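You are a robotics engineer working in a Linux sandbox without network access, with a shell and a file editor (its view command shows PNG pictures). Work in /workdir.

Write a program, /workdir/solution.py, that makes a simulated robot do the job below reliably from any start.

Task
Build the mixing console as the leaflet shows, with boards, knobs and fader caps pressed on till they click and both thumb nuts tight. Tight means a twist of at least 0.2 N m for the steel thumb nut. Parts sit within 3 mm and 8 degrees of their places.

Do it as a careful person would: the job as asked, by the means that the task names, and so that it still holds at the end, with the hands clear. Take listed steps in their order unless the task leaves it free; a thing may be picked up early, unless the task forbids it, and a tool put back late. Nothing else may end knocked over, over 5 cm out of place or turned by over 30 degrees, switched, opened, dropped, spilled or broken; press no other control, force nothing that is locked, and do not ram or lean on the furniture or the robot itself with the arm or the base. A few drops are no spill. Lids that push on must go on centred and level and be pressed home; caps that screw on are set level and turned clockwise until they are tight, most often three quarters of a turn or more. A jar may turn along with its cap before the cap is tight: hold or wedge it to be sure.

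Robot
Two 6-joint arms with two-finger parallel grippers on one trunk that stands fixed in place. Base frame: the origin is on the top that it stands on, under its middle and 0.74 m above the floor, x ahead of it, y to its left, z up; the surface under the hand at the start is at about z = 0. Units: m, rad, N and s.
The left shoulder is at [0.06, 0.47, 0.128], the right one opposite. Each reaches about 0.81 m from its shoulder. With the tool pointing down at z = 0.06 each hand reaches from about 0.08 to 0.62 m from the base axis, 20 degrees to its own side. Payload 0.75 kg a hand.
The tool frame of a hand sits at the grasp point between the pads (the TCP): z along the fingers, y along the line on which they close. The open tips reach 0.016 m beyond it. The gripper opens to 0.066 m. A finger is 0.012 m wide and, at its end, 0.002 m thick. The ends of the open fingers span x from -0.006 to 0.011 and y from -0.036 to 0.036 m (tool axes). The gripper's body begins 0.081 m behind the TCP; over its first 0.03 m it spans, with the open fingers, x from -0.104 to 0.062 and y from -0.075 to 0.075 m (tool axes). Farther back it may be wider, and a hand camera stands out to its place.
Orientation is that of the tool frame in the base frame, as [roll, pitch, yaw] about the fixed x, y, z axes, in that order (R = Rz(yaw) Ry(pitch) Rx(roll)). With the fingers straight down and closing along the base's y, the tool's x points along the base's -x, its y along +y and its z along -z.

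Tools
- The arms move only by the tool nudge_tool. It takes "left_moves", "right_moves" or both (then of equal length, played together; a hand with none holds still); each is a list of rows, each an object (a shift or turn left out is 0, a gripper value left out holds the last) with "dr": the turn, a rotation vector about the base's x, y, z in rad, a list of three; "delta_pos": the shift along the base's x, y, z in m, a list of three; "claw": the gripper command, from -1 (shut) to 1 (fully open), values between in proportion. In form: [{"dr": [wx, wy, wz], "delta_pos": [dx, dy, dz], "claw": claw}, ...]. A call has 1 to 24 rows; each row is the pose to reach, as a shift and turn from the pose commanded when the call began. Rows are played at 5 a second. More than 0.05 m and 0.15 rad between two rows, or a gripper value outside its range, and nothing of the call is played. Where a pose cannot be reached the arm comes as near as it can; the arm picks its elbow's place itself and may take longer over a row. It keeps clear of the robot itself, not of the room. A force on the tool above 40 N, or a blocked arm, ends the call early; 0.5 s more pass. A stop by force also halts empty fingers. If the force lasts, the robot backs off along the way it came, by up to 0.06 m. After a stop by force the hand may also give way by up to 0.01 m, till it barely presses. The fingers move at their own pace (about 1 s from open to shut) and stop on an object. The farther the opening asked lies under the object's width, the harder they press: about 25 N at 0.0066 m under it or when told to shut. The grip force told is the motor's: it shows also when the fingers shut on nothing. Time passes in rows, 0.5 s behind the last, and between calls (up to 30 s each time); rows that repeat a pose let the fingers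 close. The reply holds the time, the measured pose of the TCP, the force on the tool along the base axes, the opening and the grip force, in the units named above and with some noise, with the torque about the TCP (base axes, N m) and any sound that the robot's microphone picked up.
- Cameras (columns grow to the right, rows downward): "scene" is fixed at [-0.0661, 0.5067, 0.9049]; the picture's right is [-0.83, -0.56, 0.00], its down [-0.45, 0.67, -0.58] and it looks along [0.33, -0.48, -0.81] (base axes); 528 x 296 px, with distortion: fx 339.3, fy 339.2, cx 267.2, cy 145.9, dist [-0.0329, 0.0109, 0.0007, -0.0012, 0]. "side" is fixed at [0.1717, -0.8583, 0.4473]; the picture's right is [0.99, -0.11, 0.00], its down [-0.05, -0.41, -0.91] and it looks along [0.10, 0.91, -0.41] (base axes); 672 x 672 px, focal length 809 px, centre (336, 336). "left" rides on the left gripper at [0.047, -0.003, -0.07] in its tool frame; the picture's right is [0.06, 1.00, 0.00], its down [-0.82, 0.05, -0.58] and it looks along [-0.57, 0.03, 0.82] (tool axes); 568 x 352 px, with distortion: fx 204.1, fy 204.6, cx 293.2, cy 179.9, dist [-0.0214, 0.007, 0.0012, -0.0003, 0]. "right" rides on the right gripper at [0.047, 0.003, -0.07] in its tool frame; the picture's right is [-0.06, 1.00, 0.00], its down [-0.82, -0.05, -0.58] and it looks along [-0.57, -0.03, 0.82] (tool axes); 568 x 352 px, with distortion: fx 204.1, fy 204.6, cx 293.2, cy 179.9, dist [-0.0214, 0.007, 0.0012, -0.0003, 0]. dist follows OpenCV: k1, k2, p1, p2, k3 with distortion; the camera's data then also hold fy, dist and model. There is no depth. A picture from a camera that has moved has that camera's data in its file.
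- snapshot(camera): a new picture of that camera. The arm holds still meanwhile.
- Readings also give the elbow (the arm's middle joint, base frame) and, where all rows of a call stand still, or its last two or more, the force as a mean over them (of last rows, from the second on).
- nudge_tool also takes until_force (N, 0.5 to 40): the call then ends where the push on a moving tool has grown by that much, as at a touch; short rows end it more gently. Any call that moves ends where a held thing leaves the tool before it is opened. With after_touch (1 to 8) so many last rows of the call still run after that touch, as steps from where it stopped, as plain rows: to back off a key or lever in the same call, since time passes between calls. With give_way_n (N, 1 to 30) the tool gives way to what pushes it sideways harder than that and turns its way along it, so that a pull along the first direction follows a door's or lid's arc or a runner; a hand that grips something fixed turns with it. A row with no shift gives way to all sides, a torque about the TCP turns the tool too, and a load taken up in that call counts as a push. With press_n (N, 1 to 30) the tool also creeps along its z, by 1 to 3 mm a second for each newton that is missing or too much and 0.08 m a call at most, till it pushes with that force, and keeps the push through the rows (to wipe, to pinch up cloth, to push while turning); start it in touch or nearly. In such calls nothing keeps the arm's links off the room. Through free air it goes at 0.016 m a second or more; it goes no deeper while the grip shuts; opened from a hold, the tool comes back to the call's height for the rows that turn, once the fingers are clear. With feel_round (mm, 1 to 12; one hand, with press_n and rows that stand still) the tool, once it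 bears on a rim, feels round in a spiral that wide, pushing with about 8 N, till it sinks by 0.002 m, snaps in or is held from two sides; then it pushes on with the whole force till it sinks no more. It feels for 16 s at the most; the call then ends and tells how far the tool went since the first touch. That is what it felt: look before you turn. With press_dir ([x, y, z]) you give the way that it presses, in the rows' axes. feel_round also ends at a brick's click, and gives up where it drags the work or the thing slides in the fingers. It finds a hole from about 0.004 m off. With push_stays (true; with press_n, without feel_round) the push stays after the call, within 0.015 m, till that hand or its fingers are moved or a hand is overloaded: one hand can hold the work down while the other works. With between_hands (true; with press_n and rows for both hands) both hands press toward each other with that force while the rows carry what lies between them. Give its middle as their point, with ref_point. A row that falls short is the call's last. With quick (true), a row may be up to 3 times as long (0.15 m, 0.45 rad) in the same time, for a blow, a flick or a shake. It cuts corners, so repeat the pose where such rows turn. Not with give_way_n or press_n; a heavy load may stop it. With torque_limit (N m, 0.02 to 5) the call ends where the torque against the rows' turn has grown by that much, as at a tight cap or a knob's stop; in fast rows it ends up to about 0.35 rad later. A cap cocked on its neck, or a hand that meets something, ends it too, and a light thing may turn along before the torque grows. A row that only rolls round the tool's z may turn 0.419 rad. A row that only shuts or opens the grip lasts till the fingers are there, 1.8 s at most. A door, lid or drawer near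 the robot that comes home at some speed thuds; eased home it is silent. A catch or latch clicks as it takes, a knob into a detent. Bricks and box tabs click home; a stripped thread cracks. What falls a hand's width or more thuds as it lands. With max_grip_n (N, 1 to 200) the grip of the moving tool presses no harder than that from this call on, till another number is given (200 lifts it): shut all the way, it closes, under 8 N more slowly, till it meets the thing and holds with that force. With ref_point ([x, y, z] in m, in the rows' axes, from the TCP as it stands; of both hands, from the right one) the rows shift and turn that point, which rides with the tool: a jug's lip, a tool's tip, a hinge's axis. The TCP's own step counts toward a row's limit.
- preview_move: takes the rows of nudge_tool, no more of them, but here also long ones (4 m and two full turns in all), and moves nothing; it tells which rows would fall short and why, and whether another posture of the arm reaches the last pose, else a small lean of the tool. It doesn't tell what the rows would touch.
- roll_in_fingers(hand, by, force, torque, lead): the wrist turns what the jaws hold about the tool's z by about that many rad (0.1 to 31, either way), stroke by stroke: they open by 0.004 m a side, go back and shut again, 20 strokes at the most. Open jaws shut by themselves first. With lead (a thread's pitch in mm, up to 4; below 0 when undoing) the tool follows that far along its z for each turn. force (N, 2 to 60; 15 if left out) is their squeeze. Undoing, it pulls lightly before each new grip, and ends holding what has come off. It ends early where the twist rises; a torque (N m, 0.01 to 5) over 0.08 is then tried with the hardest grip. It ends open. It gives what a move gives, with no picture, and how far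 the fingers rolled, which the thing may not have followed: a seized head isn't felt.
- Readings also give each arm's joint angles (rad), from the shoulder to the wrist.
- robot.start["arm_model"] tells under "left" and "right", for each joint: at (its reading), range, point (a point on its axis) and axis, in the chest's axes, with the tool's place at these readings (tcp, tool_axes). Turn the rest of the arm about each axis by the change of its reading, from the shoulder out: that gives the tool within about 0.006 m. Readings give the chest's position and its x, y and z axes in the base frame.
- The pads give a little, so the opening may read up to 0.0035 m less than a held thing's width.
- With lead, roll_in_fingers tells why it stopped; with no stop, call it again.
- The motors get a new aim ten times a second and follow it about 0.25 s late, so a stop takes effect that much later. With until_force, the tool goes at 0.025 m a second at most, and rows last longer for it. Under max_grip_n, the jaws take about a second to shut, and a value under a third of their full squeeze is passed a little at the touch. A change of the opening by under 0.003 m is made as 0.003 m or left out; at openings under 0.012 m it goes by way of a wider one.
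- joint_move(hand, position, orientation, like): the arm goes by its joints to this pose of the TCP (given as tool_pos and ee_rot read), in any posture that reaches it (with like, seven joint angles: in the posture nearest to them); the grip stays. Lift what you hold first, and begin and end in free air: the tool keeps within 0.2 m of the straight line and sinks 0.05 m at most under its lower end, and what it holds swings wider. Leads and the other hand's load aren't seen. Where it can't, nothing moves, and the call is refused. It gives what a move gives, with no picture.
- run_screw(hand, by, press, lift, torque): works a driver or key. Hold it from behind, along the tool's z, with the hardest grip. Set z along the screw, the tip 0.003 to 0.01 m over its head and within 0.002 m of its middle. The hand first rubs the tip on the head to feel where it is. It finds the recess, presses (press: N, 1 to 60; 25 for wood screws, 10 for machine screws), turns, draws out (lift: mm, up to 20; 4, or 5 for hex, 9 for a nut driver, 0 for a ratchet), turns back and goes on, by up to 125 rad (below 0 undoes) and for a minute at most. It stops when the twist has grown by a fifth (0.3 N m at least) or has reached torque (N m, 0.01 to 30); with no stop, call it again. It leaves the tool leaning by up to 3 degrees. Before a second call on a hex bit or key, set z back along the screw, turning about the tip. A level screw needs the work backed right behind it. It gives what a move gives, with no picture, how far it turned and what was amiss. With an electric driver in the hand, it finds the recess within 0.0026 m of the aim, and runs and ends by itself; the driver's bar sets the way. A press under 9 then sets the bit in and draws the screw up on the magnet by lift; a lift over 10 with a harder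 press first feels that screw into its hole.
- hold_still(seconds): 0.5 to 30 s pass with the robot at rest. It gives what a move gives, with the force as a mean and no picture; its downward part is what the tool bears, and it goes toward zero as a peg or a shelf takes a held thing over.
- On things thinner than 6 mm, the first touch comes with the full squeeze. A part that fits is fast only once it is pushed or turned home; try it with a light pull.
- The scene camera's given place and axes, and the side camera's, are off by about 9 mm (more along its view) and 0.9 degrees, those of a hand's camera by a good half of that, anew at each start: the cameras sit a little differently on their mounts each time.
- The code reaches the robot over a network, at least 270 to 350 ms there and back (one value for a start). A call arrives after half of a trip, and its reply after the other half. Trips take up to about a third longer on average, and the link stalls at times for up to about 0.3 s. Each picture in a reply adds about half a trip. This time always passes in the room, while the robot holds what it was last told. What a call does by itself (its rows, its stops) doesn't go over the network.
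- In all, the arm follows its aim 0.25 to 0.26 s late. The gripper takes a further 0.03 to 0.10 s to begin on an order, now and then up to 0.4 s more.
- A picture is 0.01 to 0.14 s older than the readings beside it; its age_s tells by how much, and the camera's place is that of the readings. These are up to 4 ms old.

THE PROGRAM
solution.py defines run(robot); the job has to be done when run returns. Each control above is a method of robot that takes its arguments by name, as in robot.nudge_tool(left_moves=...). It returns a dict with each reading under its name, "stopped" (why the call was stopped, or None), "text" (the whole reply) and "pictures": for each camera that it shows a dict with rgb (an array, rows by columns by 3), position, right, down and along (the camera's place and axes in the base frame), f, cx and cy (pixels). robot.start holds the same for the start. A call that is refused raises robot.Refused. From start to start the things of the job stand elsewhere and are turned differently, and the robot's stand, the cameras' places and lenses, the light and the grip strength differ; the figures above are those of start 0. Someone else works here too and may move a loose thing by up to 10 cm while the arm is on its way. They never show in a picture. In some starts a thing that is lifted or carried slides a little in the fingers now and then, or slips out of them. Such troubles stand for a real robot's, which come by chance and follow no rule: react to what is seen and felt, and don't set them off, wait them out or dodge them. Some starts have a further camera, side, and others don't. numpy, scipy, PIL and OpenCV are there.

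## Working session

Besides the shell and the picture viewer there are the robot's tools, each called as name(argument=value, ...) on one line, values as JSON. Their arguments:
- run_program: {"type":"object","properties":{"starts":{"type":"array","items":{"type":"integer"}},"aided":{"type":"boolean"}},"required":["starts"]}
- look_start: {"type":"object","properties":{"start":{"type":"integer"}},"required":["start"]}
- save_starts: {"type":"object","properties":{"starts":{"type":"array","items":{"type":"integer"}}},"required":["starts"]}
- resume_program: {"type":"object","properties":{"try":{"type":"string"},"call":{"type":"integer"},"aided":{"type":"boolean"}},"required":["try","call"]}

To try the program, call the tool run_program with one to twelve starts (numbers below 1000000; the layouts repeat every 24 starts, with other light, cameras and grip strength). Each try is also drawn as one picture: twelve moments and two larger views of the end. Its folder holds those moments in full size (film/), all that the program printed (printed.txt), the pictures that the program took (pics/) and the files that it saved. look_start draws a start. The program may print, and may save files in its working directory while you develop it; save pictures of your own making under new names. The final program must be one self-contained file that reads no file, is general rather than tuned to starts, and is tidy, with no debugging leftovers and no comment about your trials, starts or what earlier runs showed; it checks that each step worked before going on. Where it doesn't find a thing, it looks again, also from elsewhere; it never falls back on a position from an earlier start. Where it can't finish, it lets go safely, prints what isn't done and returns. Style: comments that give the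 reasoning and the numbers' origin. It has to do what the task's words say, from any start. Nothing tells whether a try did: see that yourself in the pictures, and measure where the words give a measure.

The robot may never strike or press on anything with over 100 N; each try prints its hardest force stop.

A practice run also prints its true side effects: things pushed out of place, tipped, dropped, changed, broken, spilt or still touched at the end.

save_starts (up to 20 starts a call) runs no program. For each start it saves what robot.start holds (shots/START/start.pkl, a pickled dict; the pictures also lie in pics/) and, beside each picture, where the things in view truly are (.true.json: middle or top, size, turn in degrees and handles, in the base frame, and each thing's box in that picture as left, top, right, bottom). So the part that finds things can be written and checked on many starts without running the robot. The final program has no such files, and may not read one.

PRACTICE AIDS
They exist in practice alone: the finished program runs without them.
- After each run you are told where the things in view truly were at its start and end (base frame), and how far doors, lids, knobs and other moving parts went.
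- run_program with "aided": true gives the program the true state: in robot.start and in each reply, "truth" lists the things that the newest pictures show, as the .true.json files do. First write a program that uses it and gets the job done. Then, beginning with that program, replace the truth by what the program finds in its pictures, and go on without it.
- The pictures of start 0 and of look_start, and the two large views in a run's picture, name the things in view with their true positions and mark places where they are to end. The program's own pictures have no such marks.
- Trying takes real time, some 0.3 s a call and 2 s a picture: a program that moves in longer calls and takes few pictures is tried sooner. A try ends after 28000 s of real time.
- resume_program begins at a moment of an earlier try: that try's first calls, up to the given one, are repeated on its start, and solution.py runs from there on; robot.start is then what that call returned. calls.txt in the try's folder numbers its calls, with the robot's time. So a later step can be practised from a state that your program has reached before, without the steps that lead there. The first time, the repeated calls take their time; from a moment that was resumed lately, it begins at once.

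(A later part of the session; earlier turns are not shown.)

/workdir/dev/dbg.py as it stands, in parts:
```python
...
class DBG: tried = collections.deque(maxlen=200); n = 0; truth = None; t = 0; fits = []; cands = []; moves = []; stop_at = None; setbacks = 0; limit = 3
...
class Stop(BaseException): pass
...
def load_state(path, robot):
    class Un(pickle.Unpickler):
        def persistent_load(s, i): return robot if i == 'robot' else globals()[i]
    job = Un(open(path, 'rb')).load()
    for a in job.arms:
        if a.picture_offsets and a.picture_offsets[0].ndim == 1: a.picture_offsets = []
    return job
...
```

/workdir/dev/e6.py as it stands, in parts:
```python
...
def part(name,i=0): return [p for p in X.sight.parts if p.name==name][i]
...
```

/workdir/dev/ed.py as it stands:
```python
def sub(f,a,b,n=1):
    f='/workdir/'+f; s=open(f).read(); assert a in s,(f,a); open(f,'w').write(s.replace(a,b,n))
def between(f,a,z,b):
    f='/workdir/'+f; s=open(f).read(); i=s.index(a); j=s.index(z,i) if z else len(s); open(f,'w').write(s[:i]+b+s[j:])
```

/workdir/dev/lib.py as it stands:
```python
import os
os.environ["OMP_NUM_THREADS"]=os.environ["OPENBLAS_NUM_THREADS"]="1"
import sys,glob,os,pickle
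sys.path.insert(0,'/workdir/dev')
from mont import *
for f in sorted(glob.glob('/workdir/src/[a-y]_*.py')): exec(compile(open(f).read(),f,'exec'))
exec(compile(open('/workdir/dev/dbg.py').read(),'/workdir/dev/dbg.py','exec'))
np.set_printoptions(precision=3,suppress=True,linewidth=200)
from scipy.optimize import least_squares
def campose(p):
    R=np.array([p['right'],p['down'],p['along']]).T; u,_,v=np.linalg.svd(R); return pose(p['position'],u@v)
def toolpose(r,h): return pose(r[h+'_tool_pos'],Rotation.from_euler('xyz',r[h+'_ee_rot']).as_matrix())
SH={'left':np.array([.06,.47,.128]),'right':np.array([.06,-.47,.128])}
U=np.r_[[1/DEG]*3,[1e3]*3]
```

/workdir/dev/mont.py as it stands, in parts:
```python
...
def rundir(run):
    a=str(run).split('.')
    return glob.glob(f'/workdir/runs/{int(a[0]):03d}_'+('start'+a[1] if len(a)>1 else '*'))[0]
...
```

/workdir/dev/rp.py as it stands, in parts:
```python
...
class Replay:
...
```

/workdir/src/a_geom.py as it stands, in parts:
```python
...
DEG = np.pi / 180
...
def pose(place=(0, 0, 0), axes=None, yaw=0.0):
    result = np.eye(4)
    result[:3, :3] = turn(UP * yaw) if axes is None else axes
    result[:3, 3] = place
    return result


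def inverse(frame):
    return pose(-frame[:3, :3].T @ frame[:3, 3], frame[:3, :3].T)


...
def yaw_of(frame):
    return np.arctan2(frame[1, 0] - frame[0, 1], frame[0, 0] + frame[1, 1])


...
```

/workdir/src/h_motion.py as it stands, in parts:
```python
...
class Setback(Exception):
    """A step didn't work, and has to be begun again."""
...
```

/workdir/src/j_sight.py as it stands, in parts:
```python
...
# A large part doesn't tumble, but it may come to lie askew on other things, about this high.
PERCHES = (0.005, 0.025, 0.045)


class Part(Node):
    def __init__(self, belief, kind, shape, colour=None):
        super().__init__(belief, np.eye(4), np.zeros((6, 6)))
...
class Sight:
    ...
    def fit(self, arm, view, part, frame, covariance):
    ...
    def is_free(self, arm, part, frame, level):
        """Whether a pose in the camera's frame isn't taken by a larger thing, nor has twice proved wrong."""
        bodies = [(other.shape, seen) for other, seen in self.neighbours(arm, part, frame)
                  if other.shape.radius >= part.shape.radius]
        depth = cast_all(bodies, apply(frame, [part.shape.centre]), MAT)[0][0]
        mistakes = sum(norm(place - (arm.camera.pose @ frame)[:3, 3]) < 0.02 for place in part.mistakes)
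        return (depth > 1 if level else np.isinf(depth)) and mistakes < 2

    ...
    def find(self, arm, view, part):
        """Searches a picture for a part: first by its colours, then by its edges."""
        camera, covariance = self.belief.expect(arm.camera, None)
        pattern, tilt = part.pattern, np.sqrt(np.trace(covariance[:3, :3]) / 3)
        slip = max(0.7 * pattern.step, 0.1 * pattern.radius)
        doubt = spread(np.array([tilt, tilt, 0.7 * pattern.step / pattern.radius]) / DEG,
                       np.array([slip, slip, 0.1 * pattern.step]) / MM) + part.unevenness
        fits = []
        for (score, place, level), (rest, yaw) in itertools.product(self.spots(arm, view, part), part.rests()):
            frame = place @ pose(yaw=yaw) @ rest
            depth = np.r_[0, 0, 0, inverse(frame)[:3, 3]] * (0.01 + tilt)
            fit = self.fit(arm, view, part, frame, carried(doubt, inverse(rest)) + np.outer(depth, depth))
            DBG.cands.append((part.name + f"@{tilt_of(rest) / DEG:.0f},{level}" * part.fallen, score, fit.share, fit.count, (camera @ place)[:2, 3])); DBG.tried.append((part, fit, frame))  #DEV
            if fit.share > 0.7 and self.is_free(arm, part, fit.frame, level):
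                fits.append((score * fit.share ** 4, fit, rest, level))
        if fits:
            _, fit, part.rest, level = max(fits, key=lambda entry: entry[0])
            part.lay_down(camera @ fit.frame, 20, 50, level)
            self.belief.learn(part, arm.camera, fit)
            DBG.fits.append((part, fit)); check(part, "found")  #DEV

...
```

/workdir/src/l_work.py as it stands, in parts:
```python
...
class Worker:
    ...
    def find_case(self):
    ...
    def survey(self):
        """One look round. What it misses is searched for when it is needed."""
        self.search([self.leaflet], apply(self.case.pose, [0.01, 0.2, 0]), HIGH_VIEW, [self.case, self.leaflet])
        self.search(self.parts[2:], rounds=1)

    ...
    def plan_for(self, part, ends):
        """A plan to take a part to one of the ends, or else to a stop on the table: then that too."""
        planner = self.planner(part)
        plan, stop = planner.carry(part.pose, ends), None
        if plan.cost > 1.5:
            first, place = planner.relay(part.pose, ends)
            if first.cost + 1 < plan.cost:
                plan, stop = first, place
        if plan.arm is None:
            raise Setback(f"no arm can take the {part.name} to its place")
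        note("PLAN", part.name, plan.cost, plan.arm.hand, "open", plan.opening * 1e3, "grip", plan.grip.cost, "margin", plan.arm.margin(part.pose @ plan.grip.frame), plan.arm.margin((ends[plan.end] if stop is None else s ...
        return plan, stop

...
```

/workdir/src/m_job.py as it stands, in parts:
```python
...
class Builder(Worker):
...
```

```bash
cd /workdir && cat src/d_view.py | sed -n 60,223p; for d in runs/0[23]*; do [ -f $d/notes.txt ] && grep ' look ' $d/notes.txt | grep -oE '^\[[0-9]+|leaflet 0\.[0-6][0-9]/[0-9]* [0-9.]*' | grep -B1 leaflet | grep -v '^--' | paste - - | sed "s|^|$(basename $d) |"; done | tail -40
```

```text
class Trace:
    """Edge points of a body that a view should show, and the colours on their two sides."""

    def __init__(self, points, along, before, after, solid, shiny=False):
        self.points, self.along, self.shiny = points, along, shiny
        self.weights = np.bincount(solid)[solid] ** -0.5  # so that small details count beside long edges
        self.step, self.brightness = (after - before) @ OPPONENT.T, (after + before).mean(axis=1) / 2
        self.contrast = np.full(len(points), 50.0) if shiny else norm(self.step)

    def __len__(self):
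        return len(self.points)

    def locate(self, view, frame):
        """The points' pixels, and unit vectors across the edges."""
        pixels = view.project(apply(frame, self.points))
        step = view.project(apply(frame, self.points + 0.1 * MM * self.along)) - pixels
        return pixels, np.c_[-step[:, 1], step[:, 0]] / np.maximum(norm(step), 1e-9)[:, None]

    def slopes(self, view, frame, pixels, across):
        """How far each edge moves across itself (pixels) with a change of the body's pose."""
        moved = view.project(apply(frame, self.points[None] + 1e-5 * np.eye(3)[:, None]))
        shift = ((moved - pixels) * across).sum(axis=2).T / 1e-5
        return np.c_[np.cross(self.points, shift), shift]


def trace(view, shape, frame, others, background, gap=3.0):
    """Picks the visible edges with some contrast, a point about every gap pixels."""
    points, along, solid, number = shape.edges(inverse(frame)[:3, 3])
    seen = apply(frame, points)
    pixels = view.project(seen)
    step = view.project(apply(frame, points + MM * along)) - pixels
    stride = np.maximum(1, np.rint(gap / np.maximum(norm(step), 0.01))).astype(int)
    keep = np.flatnonzero((number % stride == stride // 2) & (seen[:, 2] > 0.02) & view.shows(pixels))
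    bodies = [(shape, frame)] + list(others)
    if len(keep):
        depth, _ = cast_all(bodies, seen[keep], background)
        keep = keep[(1 - depth) * norm(seen[keep]) < 0.4 * MM]
    if not len(keep):
        return Trace(*np.zeros((4, 0, 3)), keep)
    across = np.c_[-step[keep, 1], step[keep, 0]] / np.maximum(norm(step[keep]), 1e-9)[:, None]
    # A face narrower than the blur has no edge of its own, so each side has to
    # keep its colour for two pixels.
    beside = pixels[keep] + np.array([-2.0, -0.6, 0.6, 2.0])[:, None, None] * across
    colour = cast_all(bodies, view.rays(beside), background)[1].reshape(4, -1, 3)
    if shape.gloss is not None:
        glare = np.clip((view.colours(beside[[0, 0, 3, 3]]).min(axis=2) - 100) / 130, 0, 0.9)
        colour += (glare * (colour == shape.gloss).all(axis=2))[..., None] * (245 - colour)
    change = norm(np.diff(colour, axis=0) @ OPPONENT.T)
    clear = (change[1] > (1 if shape.shiny else 36)) & (np.maximum(change[0], change[2]) < 0.6 * change[1])
    keep = keep[clear]
    return Trace(points[keep], along[keep], colour[1][clear], colour[2][clear], solid[keep], shape.shiny)


def edge_candidates(view, edges, pixels, across, reach):
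    """Searches across each edge for steps of the expected colours.

    Returns up to three offsets (pixels) for each point, and their worth from 0 to 1.
    """
    offsets = np.arange(-reach - 2, reach + 2.25, 0.5)
    line = pixels[:, None] + offsets[None, :, None] * across[:, None]
    profile = view.colours(line) @ OPPONENT.T
    slope, contrast = profile[:, 4:] - profile[:, :-4], edges.contrast[:, None]
    match = norm(slope) if edges.shiny else (slope * edges.step[:, None]).sum(axis=2) / contrast
    low, mid, high = match[:, :-2], match[:, 1:-1], match[:, 2:]
    # In a shadow both sides are darker, and so the step is smaller.
    light = (profile[:, 3:-3, 0] + 10) / (edges.brightness[:, None] + 10)
    strength = np.clip(mid / (0.4 * contrast * np.clip(light, 0.5, 1.2)), 0, 1)
    likeness = np.clip(mid / (norm(slope[:, 1:-1]) + 1e-6), 0, 1)
    worth = (strength * likeness) ** 2 * ((mid > low) & (mid >= high) & (mid > 4))
    worth = worth * view.shows(line[:, 3:-3])
    best = np.argsort(-worth, axis=1)[:, :3]
    low, mid, high, worth = (np.take_along_axis(a, best, axis=1) for a in (low, mid, high, worth))
    fraction = np.clip(0.5 * (high - low) / np.maximum(2 * mid - low - high, 1e-6), -0.5, 0.5)
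    return offsets[3:-3][best] + 0.5 * fraction, worth


EDGE_NOISE = 1.0  # pixels; more than one point's scatter, as neighbours err together


class Fit:
    """A body's pose in the camera's frame, and how well the picture bears it out."""

    def __init__(self, frame, information=None, pull=None, share=0.0, count=0):
        self.frame = frame
        self.information, self.pull = information, pull  # the edges' normal equations there
        self.share, self.count = share, count  # share of the count of edge points that match
        self.inexact = spread(0.08, 0.12)  # what all edges may have wrong together

    def evidence(self, prior, covariance):
        """How well a prior explains the edges, as the logarithm of a likelihood."""
        covariance = covariance + self.inexact
        pull = self.pull - self.information @ twist_of(inverse(self.frame) @ prior)
        narrowing = np.eye(6) + self.information @ covariance
        return (pull @ covariance @ np.linalg.solve(narrowing, pull) - np.linalg.slogdet(narrowing)[1]) / 2

    def gain(self, prior, covariance, leeway):
        """How much better the edges are explained if the body has slid."""
        return self.evidence(prior, covariance + leeway) - self.evidence(prior, covariance)


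def fit_edges(view, make_trace, start, prior, covariance, reaches):
    """Moves a body from start till its edges lie on the picture's.

    Each point may belong to any step near it or to none; the tolerance shrinks
    as the pose settles. The prior holds what the picture can't tell.
    """
    frame, stiffness = start, np.linalg.inv(covariance)
    for reach in reaches:
        edges = make_trace(frame)
        if len(edges) < 6:
            return Fit(frame)
        pixels, across = edges.locate(view, frame)
        slopes = edges.slopes(view, frame, pixels, across)
        offsets, worth = edge_candidates(view, edges, pixels, across, reach)
        back = stiffness @ twist_of(inverse(frame) @ prior)
        change = np.zeros(6)
        for tolerance in np.geomspace(0.6 * reach, max(0.45, 0.12 * reach), 7):
            miss = offsets - (slopes @ change)[:, None]
            belief = worth * np.exp(-0.5 * (miss / tolerance) ** 2)
            belief /= belief.sum(axis=1, keepdims=True) + 0.15
            noise = max(EDGE_NOISE, tolerance) ** 2
            information = (slopes.T * belief.sum(axis=1)) @ slopes / noise
            pull = slopes.T @ (belief * offsets).sum(axis=1) / noise
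            change = np.linalg.solve(information + stiffness, pull + back)
        frame = frame @ twist(change)
    matched = ((np.abs(miss) < 1.0) & (worth > 0.12)).any(axis=1)
    share = np.average(matched, weights=edges.weights)
    result = Fit(frame, information, pull - information @ change, share, len(edges))  #DEV
    result.dev = dict(edges=edges, matched=matched); return result  #DEV
    return Fit(frame, information, pull - information @ change, share, len(edges))


def best_guess(view, edges, frame, changes, width):
    """Of many changes of a pose, the one with the right colours width pixels beside its edges."""
    pick = np.unique(np.linspace(0, len(edges) - 1, 70).astype(int))
    turns = frame[:3, :3] @ turn(changes[:, :3])
    seen = edges.points[pick] @ turns.transpose(0, 2, 1) + apply(frame, changes[:, 3:])[:, None]
    pixels = view.project(seen.astype(np.float32))
    across = edges.locate(view, frame)[1][pick] * width
    step = (view.colours(pixels + across) - view.colours(pixels - across)) @ OPPONENT.T
    contrast = edges.contrast[pick]
    match = norm(step) if edges.shiny else np.maximum((step * edges.step[pick]).sum(axis=2) / contrast, 0)
    score = np.minimum(match / (0.35 * contrast), 1) * (match / (norm(step) + 1e-6)) ** 2
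    return frame @ twist(changes[np.argmax((score * view.shows(pixels)).sum(axis=1))])


GUESSES = np.vstack([np.zeros(6), np.random.default_rng(0).normal(size=(899, 6))])


def search(view, make_trace, frame, covariance):
    """Tries poses all over what the covariance allows, then closer round the best one."""
    scales, axes = np.linalg.eigh(covariance)
    root = axes * np.sqrt(np.maximum(scales, 0))
    for _ in range(4):
        edges = make_trace(frame)
        if len(edges) < 6:
            break
        doubt = np.percentile(norm(edges.slopes(view, frame, *edges.locate(view, frame)) @ root), 75)
        if doubt < 1.8:
            break
        guesses = GUESSES[:int(np.clip(15 * doubt ** 2, 100, len(GUESSES)))]
        frame = best_guess(view, edges, frame, 1.3 * guesses @ root.T, np.clip(0.45 * doubt, 1.5, 7))
        root = root * 0.4
    return frame
021_start62 [33	leaflet 0.38/103 98.6
021_start62 [35	leaflet 0.00/43 0.0
021_start62 [291	leaflet 0.00/42 0.0
021_start62 [299	leaflet 0.35/101 97.4
021_start62 [333	leaflet 0.05/41 10.3
021_start62 [341	leaflet 0.07/55 11.2
021_start62 [349	leaflet 0.28/85 108.3
021_start62 [381	leaflet 0.03/39 0.2
021_start62 [433	leaflet 0.00/44 0.6
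021_start62 [441	leaflet 0.00/60 0.0
021_start62 [475	leaflet 0.07/43 16.9
021_start62 [483	leaflet 0.06/52 22.8
021_start62 [491	leaflet 0.00/48 0.6
021_start62 [523	leaflet 0.06/34 1.7
021_start62 [531	leaflet 0.11/35 2.1
024_start64 [26	leaflet 0.65/84 0.4
026_start75 [18	leaflet 0.44/100 36.5
026_start75 [42	leaflet 0.09/43 10.6
029_start75 [351	leaflet 0.10/52 5.8
030_start85 [23	leaflet 0.69/49 2.1
032_start78 [304	leaflet 0.53/102 5.4
032_start78 [306	leaflet 0.64/100 5.5
032_start78 [308	leaflet 0.33/67 3.2
```

```bash
cd /workdir && cat dev/rp.py; cat dev/mont.py; ls dev; ls -d runs/*/log.pk | wc -l
```

```text
# replays logged replies through the program; caches the fits of small parts
from lib import *
class Replay:
    class Refused(Exception): pass
    def __init__(s,run,n):
        s.L=[c for c in calls(run) if c[0]>n]; s.i=0; s.start=pickle.load(open(rundir(run)+'/start.pk','rb'))
    def __getattr__(s,name):
        def f(**k):
            if s.i>=len(s.L) or s.L[s.i][1]!=name: raise Stop()
            n,_,kk,r=s.L[s.i]; s.i+=1; DBG.n=n
            if r.get('truth'): DBG.truth=r['truth']
            return r
        return f
def states(run): return [s for s in map(json.loads,open('/workdir/states.txt')) if s[2]==rundir(run)]
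def note(*a): pass
def show(*a): DBG.fits=[]; DBG.cands=[]
def save_state(*a): pass
import lib
lib.note=note; lib.show=show; lib.save_state=save_state
if __name__=='__main__':
  for run in sys.argv[1:]:
    n=[s[3] for s in states(run) if s[4]=='front thumb nut'][0]
    job=load_state(f'{rundir(run)}/st/{n}.pk',Replay(run,n)); out=[]
    track=job.sight.track
    def spy(arm,view,part):
        if part.kind in('nut','knob','cap') and norm(part.place-arm.camera.pose[:3,3])<.14:
            frame,cov=job.sight.belief.expect(part,arm.camera)
            out.append(dict(run=run,n=DBG.n,kind=part.kind,colour=part.colour,state='held' if part is arm.held else 'lying' if part.parent is None else 'seated',pic=job.link.robot.L[job.link.robot.i-1][3]['pictures'][arm.hand],open=np.packbits(view.open),
               frame=frame,cov=cov,cam=arm.camera.pose,mount=arm.camera.frame,others=[(o.shape.solids,o.shape.shiny,f) for o,f in job.sight.neighbours(arm,part,frame)],truth=DBG.truth,case=job.case.pose,opening=arm.opening))
        return track(arm,view,part)
    job.sight.track=spy
    try: job.build()
    except Stop: print('stopped',DBG.n)
    pickle.dump(out,open(f'cache/small_{run}.pk','wb')); print(run,len(out),DBG.n,flush=True)
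import pickle,cv2,sys,numpy as np,glob
def rundir(run):
    a=str(run).split('.')
    return glob.glob(f'/workdir/runs/{int(a[0]):03d}_'+('start'+a[1] if len(a)>1 else '*'))[0]
def load(run):
    return pickle.load(open(rundir(run)+'/log.pkl','rb'))
def mont(ims,cols=3,out='/workdir/v/a.png'):
    ims=list(ims)
    h=max(i.shape[0] for i in ims);w=max(i.shape[1] for i in ims)
    ims=[cv2.copyMakeBorder(i,0,h-i.shape[0],0,w-i.shape[1],0) for i in ims]
    while len(ims)%cols: ims.append(ims[0]*0)
    cv2.imwrite(out,np.vstack([np.hstack(ims[i:i+cols]) for i in range(0,len(ims),cols)])[...,::-1])
if __name__=='__main__':
    L=load(sys.argv[1]); idx=eval(sys.argv[2]); cols=int(sys.argv[3]); sc=float(sys.argv[4]); rot=len(sys.argv)>5
    ims=[]
    for i in idx:
        im=cv2.resize(L['pics'][i]['rgb'],None,fx=sc,fy=sc,interpolation=cv2.INTER_CUBIC)
        if rot: im=im[::-1,::-1].copy()
        cv2.putText(im,f"{i} {L['pics'][i]['tag']}",(5,15),0,.5,(255,0,255)); ims.append(im)
    mont(ims,cols)
def calls(run):
    out=[]
    with open(rundir(run)+'/log.pk','rb') as f:
        while True:
            try: out.append(pickle.load(f))
            except Exception: return out
ba0.py
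ba1.py
base0.py
cache
crop.py
dbg.py
det0.py
det1.py
det2.py
det3.py
det4.py
dv.py
e1.py
e2.py
e3.py
e4.py
e5.py
e6.py
e7.py
e8.py
ed.py
err1.py
err2.pkl
err2.py
err20.pkl
err3.pkl
err7.pkl
fe.py
fing0.py
fing1.py
fr2.py
fr3.py
fr4.py
fr5.py
fric0.py
fric1.py
fv.py
kin0.py
lib.py
mock.py
mock0.py
mont.py
mv1.py
mv2.py
mv3.py
mv4.py
mv5.py
mv6.py
n1.py
n2.py
n3.py
n4.py
obs.pkl
ov.py
ovc.py
ovn.py
pl.py
plot.py
pmodels.py
pp.json
q.py
rect0.py
rp.py
st.py
sv.py
svall
t.py
x1.py
x2.py
x3.py
xd.py
xe.py
xf.py
92
```

```bash
cd /workdir/dev && cat > lf.py <<'E'
from rp import *
import rp
for run in sys.argv[1:]:
    try: job=Builder(Replay(run,0))
    except Exception as e: print(run,'x',e); continue
    DBG.tried.clear(); out=[]
    find=job.sight.find
    def spy(arm,view,part):
        if part.kind not in('case','leaflet'): raise Stop()
        DBG.tried.clear(); find(arm,view,part)
        if part.kind=='leaflet':
            for p,f,fr in DBG.tried:
                if f.share>.5:
                    P=f.dev['edges'].points
                    rel=inverse(job.case.pose)@arm.camera.pose@f.frame
                    out.append(f"n{DBG.n} {f.share:.2f}/{f.count} vis {np.ptp(P[:,0]):.2f} m {np.ptp(P[f.dev['matched'],0]):.2f} at {rel[0,3]:.2f},{rel[1,3]:.2f};")
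    job.sight.find=spy
    try: job.find_case(); job.survey()
    except (Stop,Setback): pass
    print(run,DBG.n,*out,flush=True)
E
R=$(ls -d ../runs/0{21,26,30,32,36,38,41}_*/log.pk | sed -E 's|.*/0*([0-9]+)_start([0-9]+)/.*|\1.\2|'); echo $R | wc -w; echo $R | xargs -n 8 -P 2 timeout 500 python3 lf.py 2>&1 | cut -c1-200
```

```text
52
21.62 18 n15 0.85/46 vis 0.42 m 0.42 at -0.26,0.51;
21.49 18 n15 1.00/115 vis 0.42 m 0.42 at 0.07,0.23; n15 0.74/39 vis 0.41 m 0.41 at -0.06,0.54;
21.63 18 n15 1.00/120 vis 0.42 m 0.42 at -0.01,0.19; n15 0.66/50 vis 0.42 m 0.39 at 0.28,0.25; n15 0.89/53 vis 0.42 m 0.42 at -0.22,0.42;
21.50 18 n16 0.82/51 vis 0.42 m 0.42 at 0.32,0.47; n16 1.00/117 vis 0.42 m 0.42 at 0.08,0.21; n16 0.57/47 vis 0.35 m 0.24 at -0.20,0.24;
21.68 20 n17 0.83/58 vis 0.42 m 0.42 at -0.07,0.38; n17 1.00/102 vis 0.39 m 0.39 at 0.09,0.16;
21.52 18 n15 1.00/123 vis 0.42 m 0.42 at 0.01,0.19; n15 0.66/77 vis 0.36 m 0.27 at 0.14,0.19; n15 0.70/56 vis 0.42 m 0.37 at 0.32,0.29; n15 0.87/48 vis 0.42 m 0.42 at -0.22,0.43;
21.70 19 n16 1.00/106 vis 0.42 m 0.42 at 0.01,0.23; n16 0.55/38 vis 0.33 m 0.21 at 0.27,0.35; n16 0.85/52 vis 0.42 m 0.42 at -0.25,0.42;
21.53 18 n15 1.00/119 vis 0.42 m 0.42 at -0.09,0.19; n15 0.64/107 vis 0.42 m 0.31 at 0.01,0.17; n15 0.85/47 vis 0.41 m 0.41 at -0.34,0.42; n15 1.00/44 vis 0.42 m 0.42 at 0.26,0.30;
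21.54 18 n15 1.00/103 vis 0.34 m 0.34 at 0.10,0.13;
26.75 18 n16 0.83/42 vis 0.42 m 0.42 at 0.26,0.49;
21.55 18 n16 1.00/121 vis 0.42 m 0.42 at 0.11,0.17; n16 0.69/39 vis 0.29 m 0.23 at -0.18,0.31; n16 0.65/40 vis 0.23 m 0.17 at 0.38,0.28;
30.73 18 n15 1.00/115 vis 0.42 m 0.42 at 0.07,0.23; n15 0.82/39 vis 0.41 m 0.41 at -0.06,0.54;
21.57 18 n15 0.91/121 vis 0.42 m 0.42 at 0.05,0.17; n15 0.58/57 vis 0.42 m 0.27 at 0.30,0.24; n15 0.88/57 vis 0.42 m 0.42 at -0.19,0.38;
30.74 19 n16 1.00/120 vis 0.42 m 0.42 at 0.09,0.21; n16 0.84/49 vis 0.42 m 0.42 at -0.12,0.44;
21.59 18 n15 1.00/120 vis 0.42 m 0.42 at -0.10,0.18; n15 0.52/110 vis 0.42 m 0.30 at 0.01,0.18; n15 0.74/38 vis 0.30 m 0.24 at 0.20,0.32; n15 0.83/29 vis 0.18 m 0.15 at -0.38,0.33;
30.76 18 n15 0.96/115 vis 0.42 m 0.42 at 0.01,0.20; n15 0.81/102 vis 0.42 m 0.40 at 0.02,0.19; n15 0.88/50 vis 0.42 m 0.42 at -0.22,0.43; n15 0.60/65 vis 0.42 m 0.41 at 0.30,0.26;
30.77 18 n15 1.00/119 vis 0.42 m 0.42 at -0.09,0.19; n15 0.78/51 vis 0.42 m 0.36 at 0.23,0.27; n15 0.90/48 vis 0.41 m 0.41 at -0.34,0.42;
30.87 20 n17 1.00/122 vis 0.42 m 0.42 at -0.01,0.19; n17 0.73/52 vis 0.42 m 0.41 at 0.30,0.26; n17 0.88/52 vis 0.42 m 0.42 at -0.23,0.43;
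30.78 18 n15 1.00/102 vis 0.35 m 0.35 at 0.10,0.13; n15 0.86/58 vis 0.42 m 0.42 at -0.05,0.38;
32.78 20
36.100 18 n15 1.00/122 vis 0.42 m 0.42 at 0.01,0.19; n15 0.69/58 vis 0.42 m 0.41 at 0.31,0.28; n15 0.87/47 vis 0.42 m 0.42 at -0.22,0.42;
30.80 20 n17 1.00/98 vis 0.42 m 0.42 at -0.01,0.25; n17 0.84/45 vis 0.42 m 0.42 at -0.27,0.45;
36.88 18 n15 1.00/104 vis 0.40 m 0.40 at 0.09,0.19; n15 0.90/99 vis 0.42 m 0.38 at 0.04,0.19; n15 0.87/45 vis 0.42 m 0.42 at -0.05,0.49;
30.81 18 n15 1.00/122 vis 0.42 m 0.42 at 0.03,0.16; n15 0.56/63 vis 0.40 m 0.29 at 0.30,0.24; n15 0.88/64 vis 0.42 m 0.42 at -0.19,0.35;
36.89 16 n14 0.81/43 vis 0.42 m 0.42 at 0.23,0.49; n14 1.00/105 vis 0.42 m 0.42 at -0.02,0.25; n14 0.57/37 vis 0.31 m 0.20 at -0.29,0.31;
30.83 18 n15 1.00/120 vis 0.42 m 0.42 at -0.09,0.18; n15 0.74/43 vis 0.33 m 0.27 at 0.20,0.32; n15 0.87/31 vis 0.42 m 0.40 at -0.38,0.34;
36.90 16 n14 0.81/57 vis 0.42 m 0.42 at 0.14,0.39; n14 1.00/102 vis 0.37 m 0.37 at -0.05,0.14;
30.84 18 n15 1.00/111 vis 0.42 m 0.42 at 0.09,0.20; n15 0.89/90 vis 0.42 m 0.41 at 0.09,0.19; n15 0.85/40 vis 0.41 m 0.41 at -0.03,0.51;
36.91 18 n15 1.00/97 vis 0.42 m 0.42 at 0.12,0.20; n15 0.85/54 vis 0.42 m 0.42 at -0.06,0.40; n15 0.86/49 vis 0.42 m 0.42 at -0.05,0.45;
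30.85 17 n15 0.80/50 vis 0.42 m 0.42 at 0.17,0.42; n15 1.00/108 vis 0.42 m 0.42 at -0.04,0.17;
36.92 18 n15 1.00/99 vis 0.40 m 0.40 at 0.10,0.16;
30.86 18 n15 1.00/123 vis 0.42 m 0.42 at -0.02,0.15; n15 0.73/59 vis 0.42 m 0.39 at 0.31,0.23; n15 0.86/58 vis 0.42 m 0.42 at -0.25,0.38;
36.93 16 n14 0.86/43 vis 0.42 m 0.38 at -0.24,0.32; n14 0.81/47 vis 0.42 m 0.41 at 0.36,0.35; n14 1.00/121 vis 0.42 m 0.42 at 0.09,0.17;
38.103 16 n14 0.79/42 vis 0.35 m 0.29 at -0.19,0.32; n14 1.00/121 vis 0.42 m 0.42 at 0.12,0.17; n14 0.61/44 vis 0.25 m 0.18 at 0.39,0.26;
36.94 20 n17 1.00/105 vis 0.42 m 0.42 at 0.01,0.23; n17 0.61/41 vis 0.36 m 0.25 at 0.27,0.35; n17 0.86/51 vis 0.42 m 0.42 at -0.25,0.41;
38.104 20 n17 1.00/102 vis 0.42 m 0.42 at -0.01,0.25; n17 0.65/37 vis 0.37 m 0.27 at 0.26,0.37; n17 0.84/45 vis 0.42 m 0.42 at -0.28,0.47;
36.96 16 n14 0.71/92 vis 0.39 m 0.34 at -0.11,0.19;
38.105 18 n15 1.00/122 vis 0.42 m 0.42 at 0.03,0.16; n15 0.62/55 vis 0.42 m 0.31 at 0.31,0.25; n15 0.88/60 vis 0.42 m 0.42 at -0.19,0.35;
36.97 19 n16 1.00/115 vis 0.42 m 0.42 at 0.07,0.23; n16 0.79/43 vis 0.42 m 0.41 at -0.08,0.48;
36.98 18 n15 1.00/121 vis 0.42 m 0.42 at 0.09,0.21; n15 0.81/53 vis 0.42 m 0.42 at -0.12,0.42;
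38.106 20 n17 1.00/103 vis 0.42 m 0.42 at 0.09,0.23; n17 0.86/49 vis 0.42 m 0.42 at -0.10,0.47; n17 0.64/61 vis 0.36 m 0.26 at 0.21,0.23;
36.99 16 n14 1.00/111 vis 0.42 m 0.42 at 0.04,0.24; n14 0.71/38 vis 0.35 m 0.28 at -0.27,0.31; n14 0.80/45 vis 0.42 m 0.42 at 0.27,0.47;
38.107 18 n15 1.00/121 vis 0.42 m 0.42 at -0.10,0.18; n15 0.52/120 vis 0.42 m 0.42 at -0.04,0.18; n15 0.69/35 vis 0.27 m 0.20 at 0.20,0.31; n15 0.78/32 vis 0.42 m 0.40 at -0.38,0.33;
38.101 18 n15 1.00/120 vis 0.42 m 0.42 at -0.08,0.19; n15 0.90/48 vis 0.41 m 0.41 at -0.34,0.43; n15 0.72/43 vis 0.31 m 0.24 at 0.22,0.26; n15 0.51/74 vis 0.30 m 0.26 at 0.16,0.15;
38.108 18 n15 1.00/114 vis 0.42 m 0.42 at 0.09,0.20; n15 0.70/98 vis 0.42 m 0.38 at 0.06,0.20; n15 0.84/45 vis 0.42 m 0.42 at -0.04,0.49;
38.102 18 n15 1.00/105 vis 0.34 m 0.34 at 0.10,0.13;
38.109 17 n15 0.73/60 vis 0.42 m 0.42 at 0.17,0.36; n15 1.00/111 vis 0.42 m 0.42 at -0.04,0.17;
38.110 18 n15 0.65/57 vis 0.39 m 0.30 at 0.28,0.20; n15 1.00/122 vis 0.42 m 0.42 at -0.02,0.15; n15 0.88/65 vis 0.42 m 0.42 at -0.25,0.37;
38.111 19 n16 1.00/120 vis 0.42 m 0.42 at -0.01,0.19; n16 0.79/48 vis 0.42 m 0.42 at 0.30,0.26; n16 0.89/55 vis 0.42 m 0.42 at -0.22,0.42;
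38.167 42 n17 0.67/57 vis 0.28 m 0.18 at -0.30,0.12; n30 0.56/75 vis 0.37 m 0.21 at 0.13,0.08; n37 1.00/103 vis 0.39 m 0.39 at -0.08,0.30; n37 0.51/92 vis 0.41 m 0.40 at -0.15,0.18;
41.191 20 n17 0.79/56 vis 0.28 m 0.21 at -0.33,0.12;
41.215 22 n20 1.00/132 vis 0.42 m 0.42 at -0.07,0.30;
```

```bash
cd /workdir/dev && python3 - <<'E'
from ed import *
sub('src/j_sight.py','''PERCHES = (0.005, 0.025, 0.045)
''','''PERCHES = (0.005, 0.025, 0.045)
# One pale straight edge, such as the faceplate's, matches up to 60 points of the leaflet's outline;
# the card's foot together with its ends matches about 100.
LEAST_MATCHES = {"leaflet": 75}
''')
sub('src/j_sight.py','''            if fit.share > 0.7 and self.is_free(arm, part, fit.frame, level):
''','''            enough = fit.share > 0.7 and fit.share * fit.count > LEAST_MATCHES.get(part.kind, 0)
            if enough and self.is_free(arm, part, fit.frame, level):
''')
sub('src/l_work.py','''        if plan.arm is None:
            raise Setback(f"no arm can take the {part.name} to its place")
''','''        if plan.arm is None:
            part.found = False  # so that it and its neighbours are looked at anew
            raise Setback(f"no arm can take the {part.name} to its place")
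''')
E
cd .. && ./mk '{"limit":3,"stop_at":"meter"}'
```

```text
(no output)
```

run_program(starts=[191,62,75,96,239,263], aided=true)

```text
start 191: the program ran to its end; ended at 167 s after 69 calls; force stops 0; side effects: none; picture: runs/042_start191/film.png
truly, at the start (base frame, m): console case middle [0.218, 0.017, 0.024], turned 96.0 degrees; needle meter middle [0.007, 0.243, 0.011], turned 67.0 degrees; faceplate middle [0.217, -0.297, 0.014], turned 94.0 degrees; red channel board middle [0.208, 0.264, 0.016], turned 98.0 degrees; yellow channel board middle [0.205, 0.198, 0.016], turned 86.0 degrees; green channel board middle [0.201, 0.324, 0.016], turned 87.0 degrees; blue channel board middle [0.234, 0.416, 0.016], turned 85.0 degrees; steel thumb nut middle [0.012, 0.135, 0.007], turned 62.0 degrees; steel thumb nut middle [-0.053, 0.237, 0.007], turned 67.0 degrees; red fader cap middle [0.066, 0.182, 0.007], turned 85.0 degrees; console knob middle [-0.018, -0.107, 0.009], turned 71.0 degrees; yellow fader cap middle [0.072, 0.339, 0.007], turned 96.0 degrees; console knob middle [0.065, -0.323, 0.009], turned 82.0 degrees; green fader cap middle [0.063, 0.22, 0.007], turned 112.0 degrees; console knob middle [0.055, -0.152, 0.009], turned 67.0 degrees; blue fader cap middle [0.065, 0.272, 0.007], turned 65.0 degrees
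truly, at the end (base frame, m): console case middle [0.218, 0.017, 0.024], turned 96.0 degrees; needle meter middle [0.007, 0.243, 0.011], turned 67.0 degrees; faceplate middle [0.217, -0.297, 0.014], turned 94.0 degrees; red channel board middle [0.208, 0.264, 0.016], turned 98.0 degrees; yellow channel board middle [0.205, 0.198, 0.016], turned 86.0 degrees; green channel board middle [0.201, 0.324, 0.016], turned 87.0 degrees; blue channel board middle [0.234, 0.416, 0.016], turned 85.0 degrees; steel thumb nut middle [0.012, 0.135, 0.007], turned 62.0 degrees; steel thumb nut middle [-0.053, 0.237, 0.007], turned 67.0 degrees; red fader cap middle [0.066, 0.182, 0.007], turned 85.0 degrees; console knob middle [-0.018, -0.107, 0.009], turned 71.0 degrees; yellow fader cap middle [0.072, 0.339, 0.007], turned 96.0 degrees; console knob middle [0.065, -0.323, 0.009], turned 82.0 degrees; green fader cap middle [0.063, 0.22, 0.007], turned 112.0 degrees; console knob middle [0.055, -0.152, 0.009], turned 67.0 degrees; blue fader cap middle [0.065, 0.272, 0.007], turned 65.0 degrees

start 62: the program ran to its end; ended at 81 s after 37 calls; force stops 0; side effects: none; picture: runs/042_start62/film.png
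truly, at the start (base frame, m): console case middle [0.327, -0.011, 0.024], turned -81.0 degrees; needle meter middle [0.427, -0.347, 0.011], turned -62.0 degrees; faceplate middle [0.244, 0.296, 0.014], turned -67.0 degrees; red channel board middle [0.127, -0.233, 0.016], turned -128.0 degrees; yellow channel board middle [0.264, -0.205, 0.016], turned -91.0 degrees; green channel board middle [0.26, -0.276, 0.016], turned -101.0 degrees; blue channel board middle [0.289, -0.367, 0.016], turned -96.0 degrees; steel thumb nut middle [0.404, -0.187, 0.007], turned -92.0 degrees; steel thumb nut middle [0.518, -0.231, 0.007], turned -65.0 degrees; red fader cap middle [0.393, -0.254, 0.007], turned -105.0 degrees; console knob middle [0.407, 0.168, 0.009], turned -107.0 degrees; yellow fader cap middle [0.459, -0.276, 0.007], turned -103.0 degrees; console knob middle [0.422, 0.365, 0.009], turned -63.0 degrees; green fader cap middle [0.356, -0.182, 0.007], turned -95.0 degrees; console knob middle [0.399, 0.216, 0.009], turned -79.0 degrees; blue fader cap middle [0.364, -0.305, 0.007], turned -105.0 degrees
truly, at the end (base frame, m): console case middle [0.327, -0.011, 0.024], turned -81.0 degrees; needle meter middle [0.427, -0.347, 0.011], turned -62.0 degrees; faceplate middle [0.244, 0.296, 0.014], turned -67.0 degrees; red channel board middle [0.127, -0.233, 0.016], turned -128.0 degrees; yellow channel board middle [0.264, -0.205, 0.016], turned -91.0 degrees; green channel board middle [0.26, -0.276, 0.016], turned -101.0 degrees; blue channel board middle [0.289, -0.367, 0.016], turned -96.0 degrees; steel thumb nut middle [0.404, -0.187, 0.007], turned -92.0 degrees; steel thumb nut middle [0.518, -0.231, 0.007], turned -65.0 degrees; red fader cap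 middle [0.393, -0.254, 0.007], turned -105.0 degrees; console knob middle [0.407, 0.168, 0.009], turned -107.0 degrees; yellow fader cap middle [0.459, -0.276, 0.007], turned -103.0 degrees; console knob middle [0.422, 0.365, 0.009], turned -63.0 degrees; green fader cap middle [0.356, -0.182, 0.007], turned -95.0 degrees; console knob middle [0.399, 0.216, 0.009], turned -79.0 degrees; blue fader cap middle [0.364, -0.305, 0.007], turned -105.0 degrees

start 75: the program ran to its end; ended at 113 s after 53 calls; force stops 0; side effects: none; picture: runs/042_start75/film.png
truly, at the start (base frame, m): console case middle [0.242, -0.011, 0.024], turned -91.0 degrees; needle meter middle [0.398, -0.374, 0.011], turned -94.0 degrees; faceplate middle [0.277, 0.298, 0.014], turned -92.0 degrees; red channel board middle [0.226, -0.25, 0.016], turned -96.0 degrees; yellow channel board middle [0.264, -0.181, 0.016], turned -86.0 degrees; green channel board middle [0.229, -0.317, 0.016], turned -85.0 degrees; blue channel board middle [0.224, -0.414, 0.016], turned -113.0 degrees; steel thumb nut middle [0.403, -0.224, 0.007], turned -79.0 degrees; steel thumb nut middle [0.425, -0.295, 0.007], turned -79.0 degrees; red fader cap middle [0.4, -0.144, 0.007], turned -59.0 degrees; console knob middle [0.358, 0.077, 0.009], turned -119.0 degrees; yellow fader cap middle [0.316, -0.235, 0.007], turned -52.0 degrees; console knob middle [0.417, 0.324, 0.009], turned -75.0 degrees; green fader cap middle [0.413, -0.183, 0.007], turned -90.0 degrees; console knob middle [0.411, 0.161, 0.009], turned -114.0 degrees; blue fader cap middle [0.318, -0.324, 0.007], turned -76.0 degrees
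truly, at the end (base frame, m): console case middle [0.242, -0.011, 0.024], turned -91.0 degrees; needle meter middle [0.398, -0.374, 0.011], turned -94.0 degrees; faceplate middle [0.277, 0.298, 0.014], turned -92.0 degrees; red channel board middle [0.226, -0.25, 0.016], turned -96.0 degrees; yellow channel board middle [0.264, -0.181, 0.016], turned -86.0 degrees; green channel board middle [0.229, -0.317, 0.016], turned -85.0 degrees; blue channel board middle [0.224, -0.414, 0.016], turned -113.0 degrees; steel thumb nut middle [0.403, -0.224, 0.007], turned -79.0 degrees; steel thumb nut middle [0.425, -0.295, 0.007], turned -79.0 degrees; red fader cap middle [0.4, -0.144, 0.007], turned -59.0 degrees; console knob middle [0.358, 0.077, 0.009], turned -119.0 degrees; yellow fader cap middle [0.316, -0.235, 0.007], turned -52.0 degrees; console knob middle [0.417, 0.324, 0.009], turned -75.0 degrees; green fader cap middle [0.413, -0.183, 0.007], turned -90.0 degrees; console knob middle [0.411, 0.161, 0.009], turned -114.0 degrees; blue fader cap middle [0.318, -0.324, 0.007], turned -76.0 degrees

start 96: the program ran to its end; ended at 90 s after 45 calls; force stops 0; side effects: none; picture: runs/042_start96/film.png
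truly, at the start (base frame, m): console case middle [0.295, 0.031, 0.024], turned -97.0 degrees; needle meter middle [0.39, -0.338, 0.011], turned -68.0 degrees; faceplate middle [0.261, 0.339, 0.014], turned -94.0 degrees; red channel board middle [0.18, -0.215, 0.016], turned -94.0 degrees; yellow channel board middle [0.26, -0.153, 0.016], turned -86.0 degrees; green channel board middle [0.251, -0.271, 0.016], turned -92.0 degrees; blue channel board middle [0.287, -0.371, 0.016], turned -57.0 degrees; steel thumb nut middle [0.454, -0.157, 0.007], turned -115.0 degrees; steel thumb nut middle [0.424, -0.269, 0.007], turned -77.0 degrees; red fader cap middle [0.393, -0.194, 0.007], turned -95.0 degrees; console knob middle [0.42, 0.183, 0.009], turned -91.0 degrees; yellow fader cap middle [0.445, -0.208, 0.007], turned -75.0 degrees; console knob middle [0.416, 0.376, 0.009], turned -76.0 degrees; green fader cap middle [0.438, -0.075, 0.007], turned -92.0 degrees; console knob middle [0.417, 0.224, 0.009], turned -103.0 degrees; blue fader cap middle [0.371, -0.157, 0.007], turned -106.0 degrees
truly, at the end (base frame, m): console case middle [0.295, 0.031, 0.024], turned -97.0 degrees; needle meter middle [0.39, -0.338, 0.011], turned -68.0 degrees; faceplate middle [0.261, 0.339, 0.014], turned -94.0 degrees; red channel board middle [0.18, -0.215, 0.016], turned -94.0 degrees; yellow channel board middle [0.26, -0.153, 0.016], turned -86.0 degrees; green channel board middle [0.251, -0.271, 0.016], turned -92.0 degrees; blue channel board middle [0.287, -0.371, 0.016], turned -57.0 degrees; steel thumb nut middle [0.454, -0.157, 0.007], turned -115.0 degrees; steel thumb nut middle [0.424, -0.269, 0.007], turned -77.0 degrees; red fader cap middle [0.393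, -0.194, 0.007], turned -95.0 degrees; console knob middle [0.42, 0.183, 0.009], turned -91.0 degrees; yellow fader cap middle [0.445, -0.208, 0.007], turned -75.0 degrees; console knob middle [0.416, 0.376, 0.009], turned -76.0 degrees; green fader cap middle [0.438, -0.075, 0.007], turned -92.0 degrees; console knob middle [0.417, 0.224, 0.009], turned -103.0 degrees; blue fader cap middle [0.371, -0.157, 0.007], turned -106.0 degrees

start 239: the program ran to its end; ended at 156 s after 66 calls; force stops 0; side effects: none; picture: runs/042_start239/film.png
truly, at the start (base frame, m): console case middle [0.218, 0.017, 0.024], turned 96.0 degrees; needle meter middle [0.007, 0.243, 0.011], turned 67.0 degrees; faceplate middle [0.217, -0.297, 0.014], turned 94.0 degrees; red channel board middle [0.208, 0.264, 0.016], turned 98.0 degrees; yellow channel board middle [0.205, 0.198, 0.016], turned 86.0 degrees; green channel board middle [0.201, 0.324, 0.016], turned 87.0 degrees; blue channel board middle [0.234, 0.416, 0.016], turned 85.0 degrees; steel thumb nut middle [0.012, 0.135, 0.007], turned 62.0 degrees; steel thumb nut middle [-0.053, 0.237, 0.007], turned 67.0 degrees; red fader cap middle [0.066, 0.182, 0.007], turned 85.0 degrees; console knob middle [-0.018, -0.107, 0.009], turned 71.0 degrees; yellow fader cap middle [0.072, 0.339, 0.007], turned 96.0 degrees; console knob middle [0.065, -0.323, 0.009], turned 82.0 degrees; green fader cap middle [0.063, 0.22, 0.007], turned 112.0 degrees; console knob middle [0.055, -0.152, 0.009], turned 67.0 degrees; blue fader cap middle [0.065, 0.272, 0.007], turned 65.0 degrees
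truly, at the end (base frame, m): console case middle [0.218, 0.017, 0.024], turned 96.0 degrees; needle meter middle [0.007, 0.243, 0.011], turned 67.0 degrees; faceplate middle [0.217, -0.297, 0.014], turned 94.0 degrees; red channel board middle [0.208, 0.264, 0.016], turned 98.0 degrees; yellow channel board middle [0.205, 0.198, 0.016], turned 86.0 degrees; green channel board middle [0.201, 0.324, 0.016], turned 87.0 degrees; blue channel board middle [0.234, 0.416, 0.016], turned 85.0 degrees; steel thumb nut middle [0.012, 0.135, 0.007], turned 62.0 degrees; steel thumb nut middle [-0.053, 0.237, 0.007], turned 67.0 degrees; red fader cap middle [0.066, 0.182, 0.007], turned 85.0 degrees; console knob middle [-0.018, -0.107, 0.009], turned 71.0 degrees; yellow fader cap middle [0.072, 0.339, 0.007], turned 96.0 degrees; console knob middle [0.065, -0.323, 0.009], turned 82.0 degrees; green fader cap middle [0.063, 0.22, 0.007], turned 112.0 degrees; console knob middle [0.055, -0.152, 0.009], turned 67.0 degrees; blue fader cap middle [0.065, 0.272, 0.007], turned 65.0 degrees

start 263: the program ran to its end; ended at 168 s after 71 calls; force stops 0; side effects: none; picture: runs/042_start263/film.png
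truly, at the start (base frame, m): console case middle [0.218, 0.017, 0.024], turned 96.0 degrees; needle meter middle [0.007, 0.243, 0.011], turned 67.0 degrees; faceplate middle [0.217, -0.297, 0.014], turned 94.0 degrees; red channel board middle [0.208, 0.264, 0.016], turned 98.0 degrees; yellow channel board middle [0.205, 0.198, 0.016], turned 86.0 degrees; green channel board middle [0.201, 0.324, 0.016], turned 87.0 degrees; blue channel board middle [0.234, 0.416, 0.016], turned 85.0 degrees; steel thumb nut middle [0.012, 0.135, 0.007], turned 62.0 degrees; steel thumb nut middle [-0.053, 0.237, 0.007], turned 67.0 degrees; red fader cap middle [0.066, 0.182, 0.007], turned 85.0 degrees; console knob middle [-0.018, -0.107, 0.009], turned 71.0 degrees; yellow fader cap middle [0.072, 0.339, 0.007], turned 96.0 degrees; console knob middle [0.065, -0.323, 0.009], turned 82.0 degrees; green fader cap middle [0.063, 0.22, 0.007], turned 112.0 degrees; console knob middle [0.055, -0.152, 0.009], turned 67.0 degrees; blue fader cap middle [0.065, 0.272, 0.007], turned 65.0 degrees
truly, at the end (base frame, m): console case middle [0.218, 0.017, 0.024], turned 96.0 degrees; needle meter middle [0.007, 0.243, 0.011], turned 67.0 degrees; faceplate middle [0.217, -0.297, 0.014], turned 94.0 degrees; red channel board middle [0.208, 0.264, 0.016], turned 98.0 degrees; yellow channel board middle [0.205, 0.198, 0.016], turned 86.0 degrees; green channel board middle [0.201, 0.324, 0.016], turned 87.0 degrees; blue channel board middle [0.234, 0.416, 0.016], turned 85.0 degrees; steel thumb nut middle [0.012, 0.135, 0.007], turned 62.0 degrees; steel thumb nut middle [-0.053, 0.237, 0.007], turned 67.0 degrees; red fader cap middle [0.066, 0.182, 0.007], turned 85.0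 degrees; console knob middle [-0.018, -0.107, 0.009], turned 71.0 degrees; yellow fader cap middle [0.072, 0.339, 0.007], turned 96.0 degrees; console knob middle [0.065, -0.323, 0.009], turned 82.0 degrees; green fader cap middle [0.063, 0.22, 0.007], turned 112.0 degrees; console knob middle [0.055, -0.152, 0.009], turned 67.0 degrees; blue fader cap middle [0.065, 0.272, 0.007], turned 65.0 degrees
```

```bash
cd /workdir && for d in runs/042*; do echo $(basename $d) $(grep -c "SEARCH.*\['leaflet" $d/notes.txt) $(grep ' look ' $d/notes.txt | grep -o 'leaflet [0-9.]*/[0-9]* [0-9.]*' | sed 's/leaflet //; s/ [0-9.]*$//' | head -12 | tr '\n' ' '); cat $d/printed.txt; done; W=260 ./nt 42.191 0 45 "cands leaflet|SEARCH.*leaflet"; cd dev; python3 - <<'E'
from lib import *
for s in (191,62,75,96,239,263):
    d=rundir(f'42.{s}'); j=load_state(glob.glob(d+'/st/*.pk')[0],None)
    r=inverse(j.case.pose)@j.leaflet.pose
    print(s,r[:3,3],yaw_of(r)/DEG,[p.name for p in j.parts if not p.found])
E
```

```text
042_start191 6 1.00/102 1.00/206 0.97/80
042_start239 6 1.00/136 1.00/198 1.00/129
042_start263 6 1.00/103 1.00/137 1.00/128
042_start62 1 1.00/122 1.00/98 1.00/56 1.00/65 1.00/115 1.00/104
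042_start75 4 1.00/86 1.00/119 1.00/73 1.00/52 1.00/67 1.00/75 1.00/65 1.00/41 1.00/52
042_start96 3 0.97/98 1.00/37 1.00/150 0.96/110 1.00/68 1.00/78 1.00/89
14 SEARCH [1.8 0.2 0.] 0.37 True ['leaflet']
17 cands leaflet 0.60/0.00/0 [-10.9 34.1]; leaflet 0.58/0.07/81 [-1.5 24.6]; leaflet 0.57/0.78/55 [18.3 -32.5]; leaflet 0.56/0.12/66 [-5.4 9.6]; leaflet 0.48/0.19/104 [3.7 13.6];
17 SEARCH [10.8 0.2 0.] 0.37 True ['leaflet']
19 cands leaflet 0.57/0.72/53 [18.2 -31.1]; leaflet 0.49/0.17/77 [17.4 34.6]; leaflet 0.45/0.36/124 [0.3 11.];
19 SEARCH [-7.2 0.2 -0.] 0.37 True ['leaflet']
21 cands leaflet 0.55/0.13/85 [-9.4 10.8]; leaflet 0.50/0.13/109 [-9.1 28.6]; leaflet 0.47/0.07/111 [-10.4 34.8]; leaflet 0.47/0.00/0 [-17.2 37.5]; leaflet 0.41/0.22/65 [-14.4 -21.]; leaflet 0.32/0.90/51 [-13.1 -27.3];
21 SEARCH [4. 25. 0.] 0.37 True ['leaflet']
23 cands leaflet 0.51/0.45/73 [16. -17.8]; leaflet 0.49/0.14/92 [-6.7 11.8]; leaflet 0.46/0.22/50 [-5.1 31.]; leaflet 0.47/0.24/63 [-9.2 35.];
23 SEARCH [4. -25. 0.] 0.37 True ['leaflet']
30 cands leaflet 0.55/0.00/0 [-3.8 14.9]; leaflet 0.52/0.33/30 [16.2 26.9]; leaflet 0.55/0.19/47 [18.4 26.2]; leaflet 0.44/0.13/67 [17.4 -24.2];
30 SEARCH [-5. 25. 0.] 0.37 True ['leaflet']
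37 cands leaflet 0.42/0.00/0 [33.6 40.4]; leaflet 0.38/0.23/30 [22. 32.1]; leaflet 0.43/0.17/118 [-10.1 11.6]; leaflet 0.49/1.00/102 [-11.7 -9.6]; leaflet 0.38/0.11/112 [-15. 34.8];
191 [-0.074  0.299  0.004] -6.705816541727745 ['plate']
62 [-0.021  0.149  0.005] -3.147495289327604 []
75 [0.043 0.237 0.005] 6.4214942913993935 ['plate']
96 [-0.158  0.183  0.006] 2.6995962607473767 ['blue board']
239 [-0.074  0.299  0.004] -6.8618338934829834 ['plate']
263 [-0.075  0.299  0.004] -6.6743673299866595 ['plate']
```

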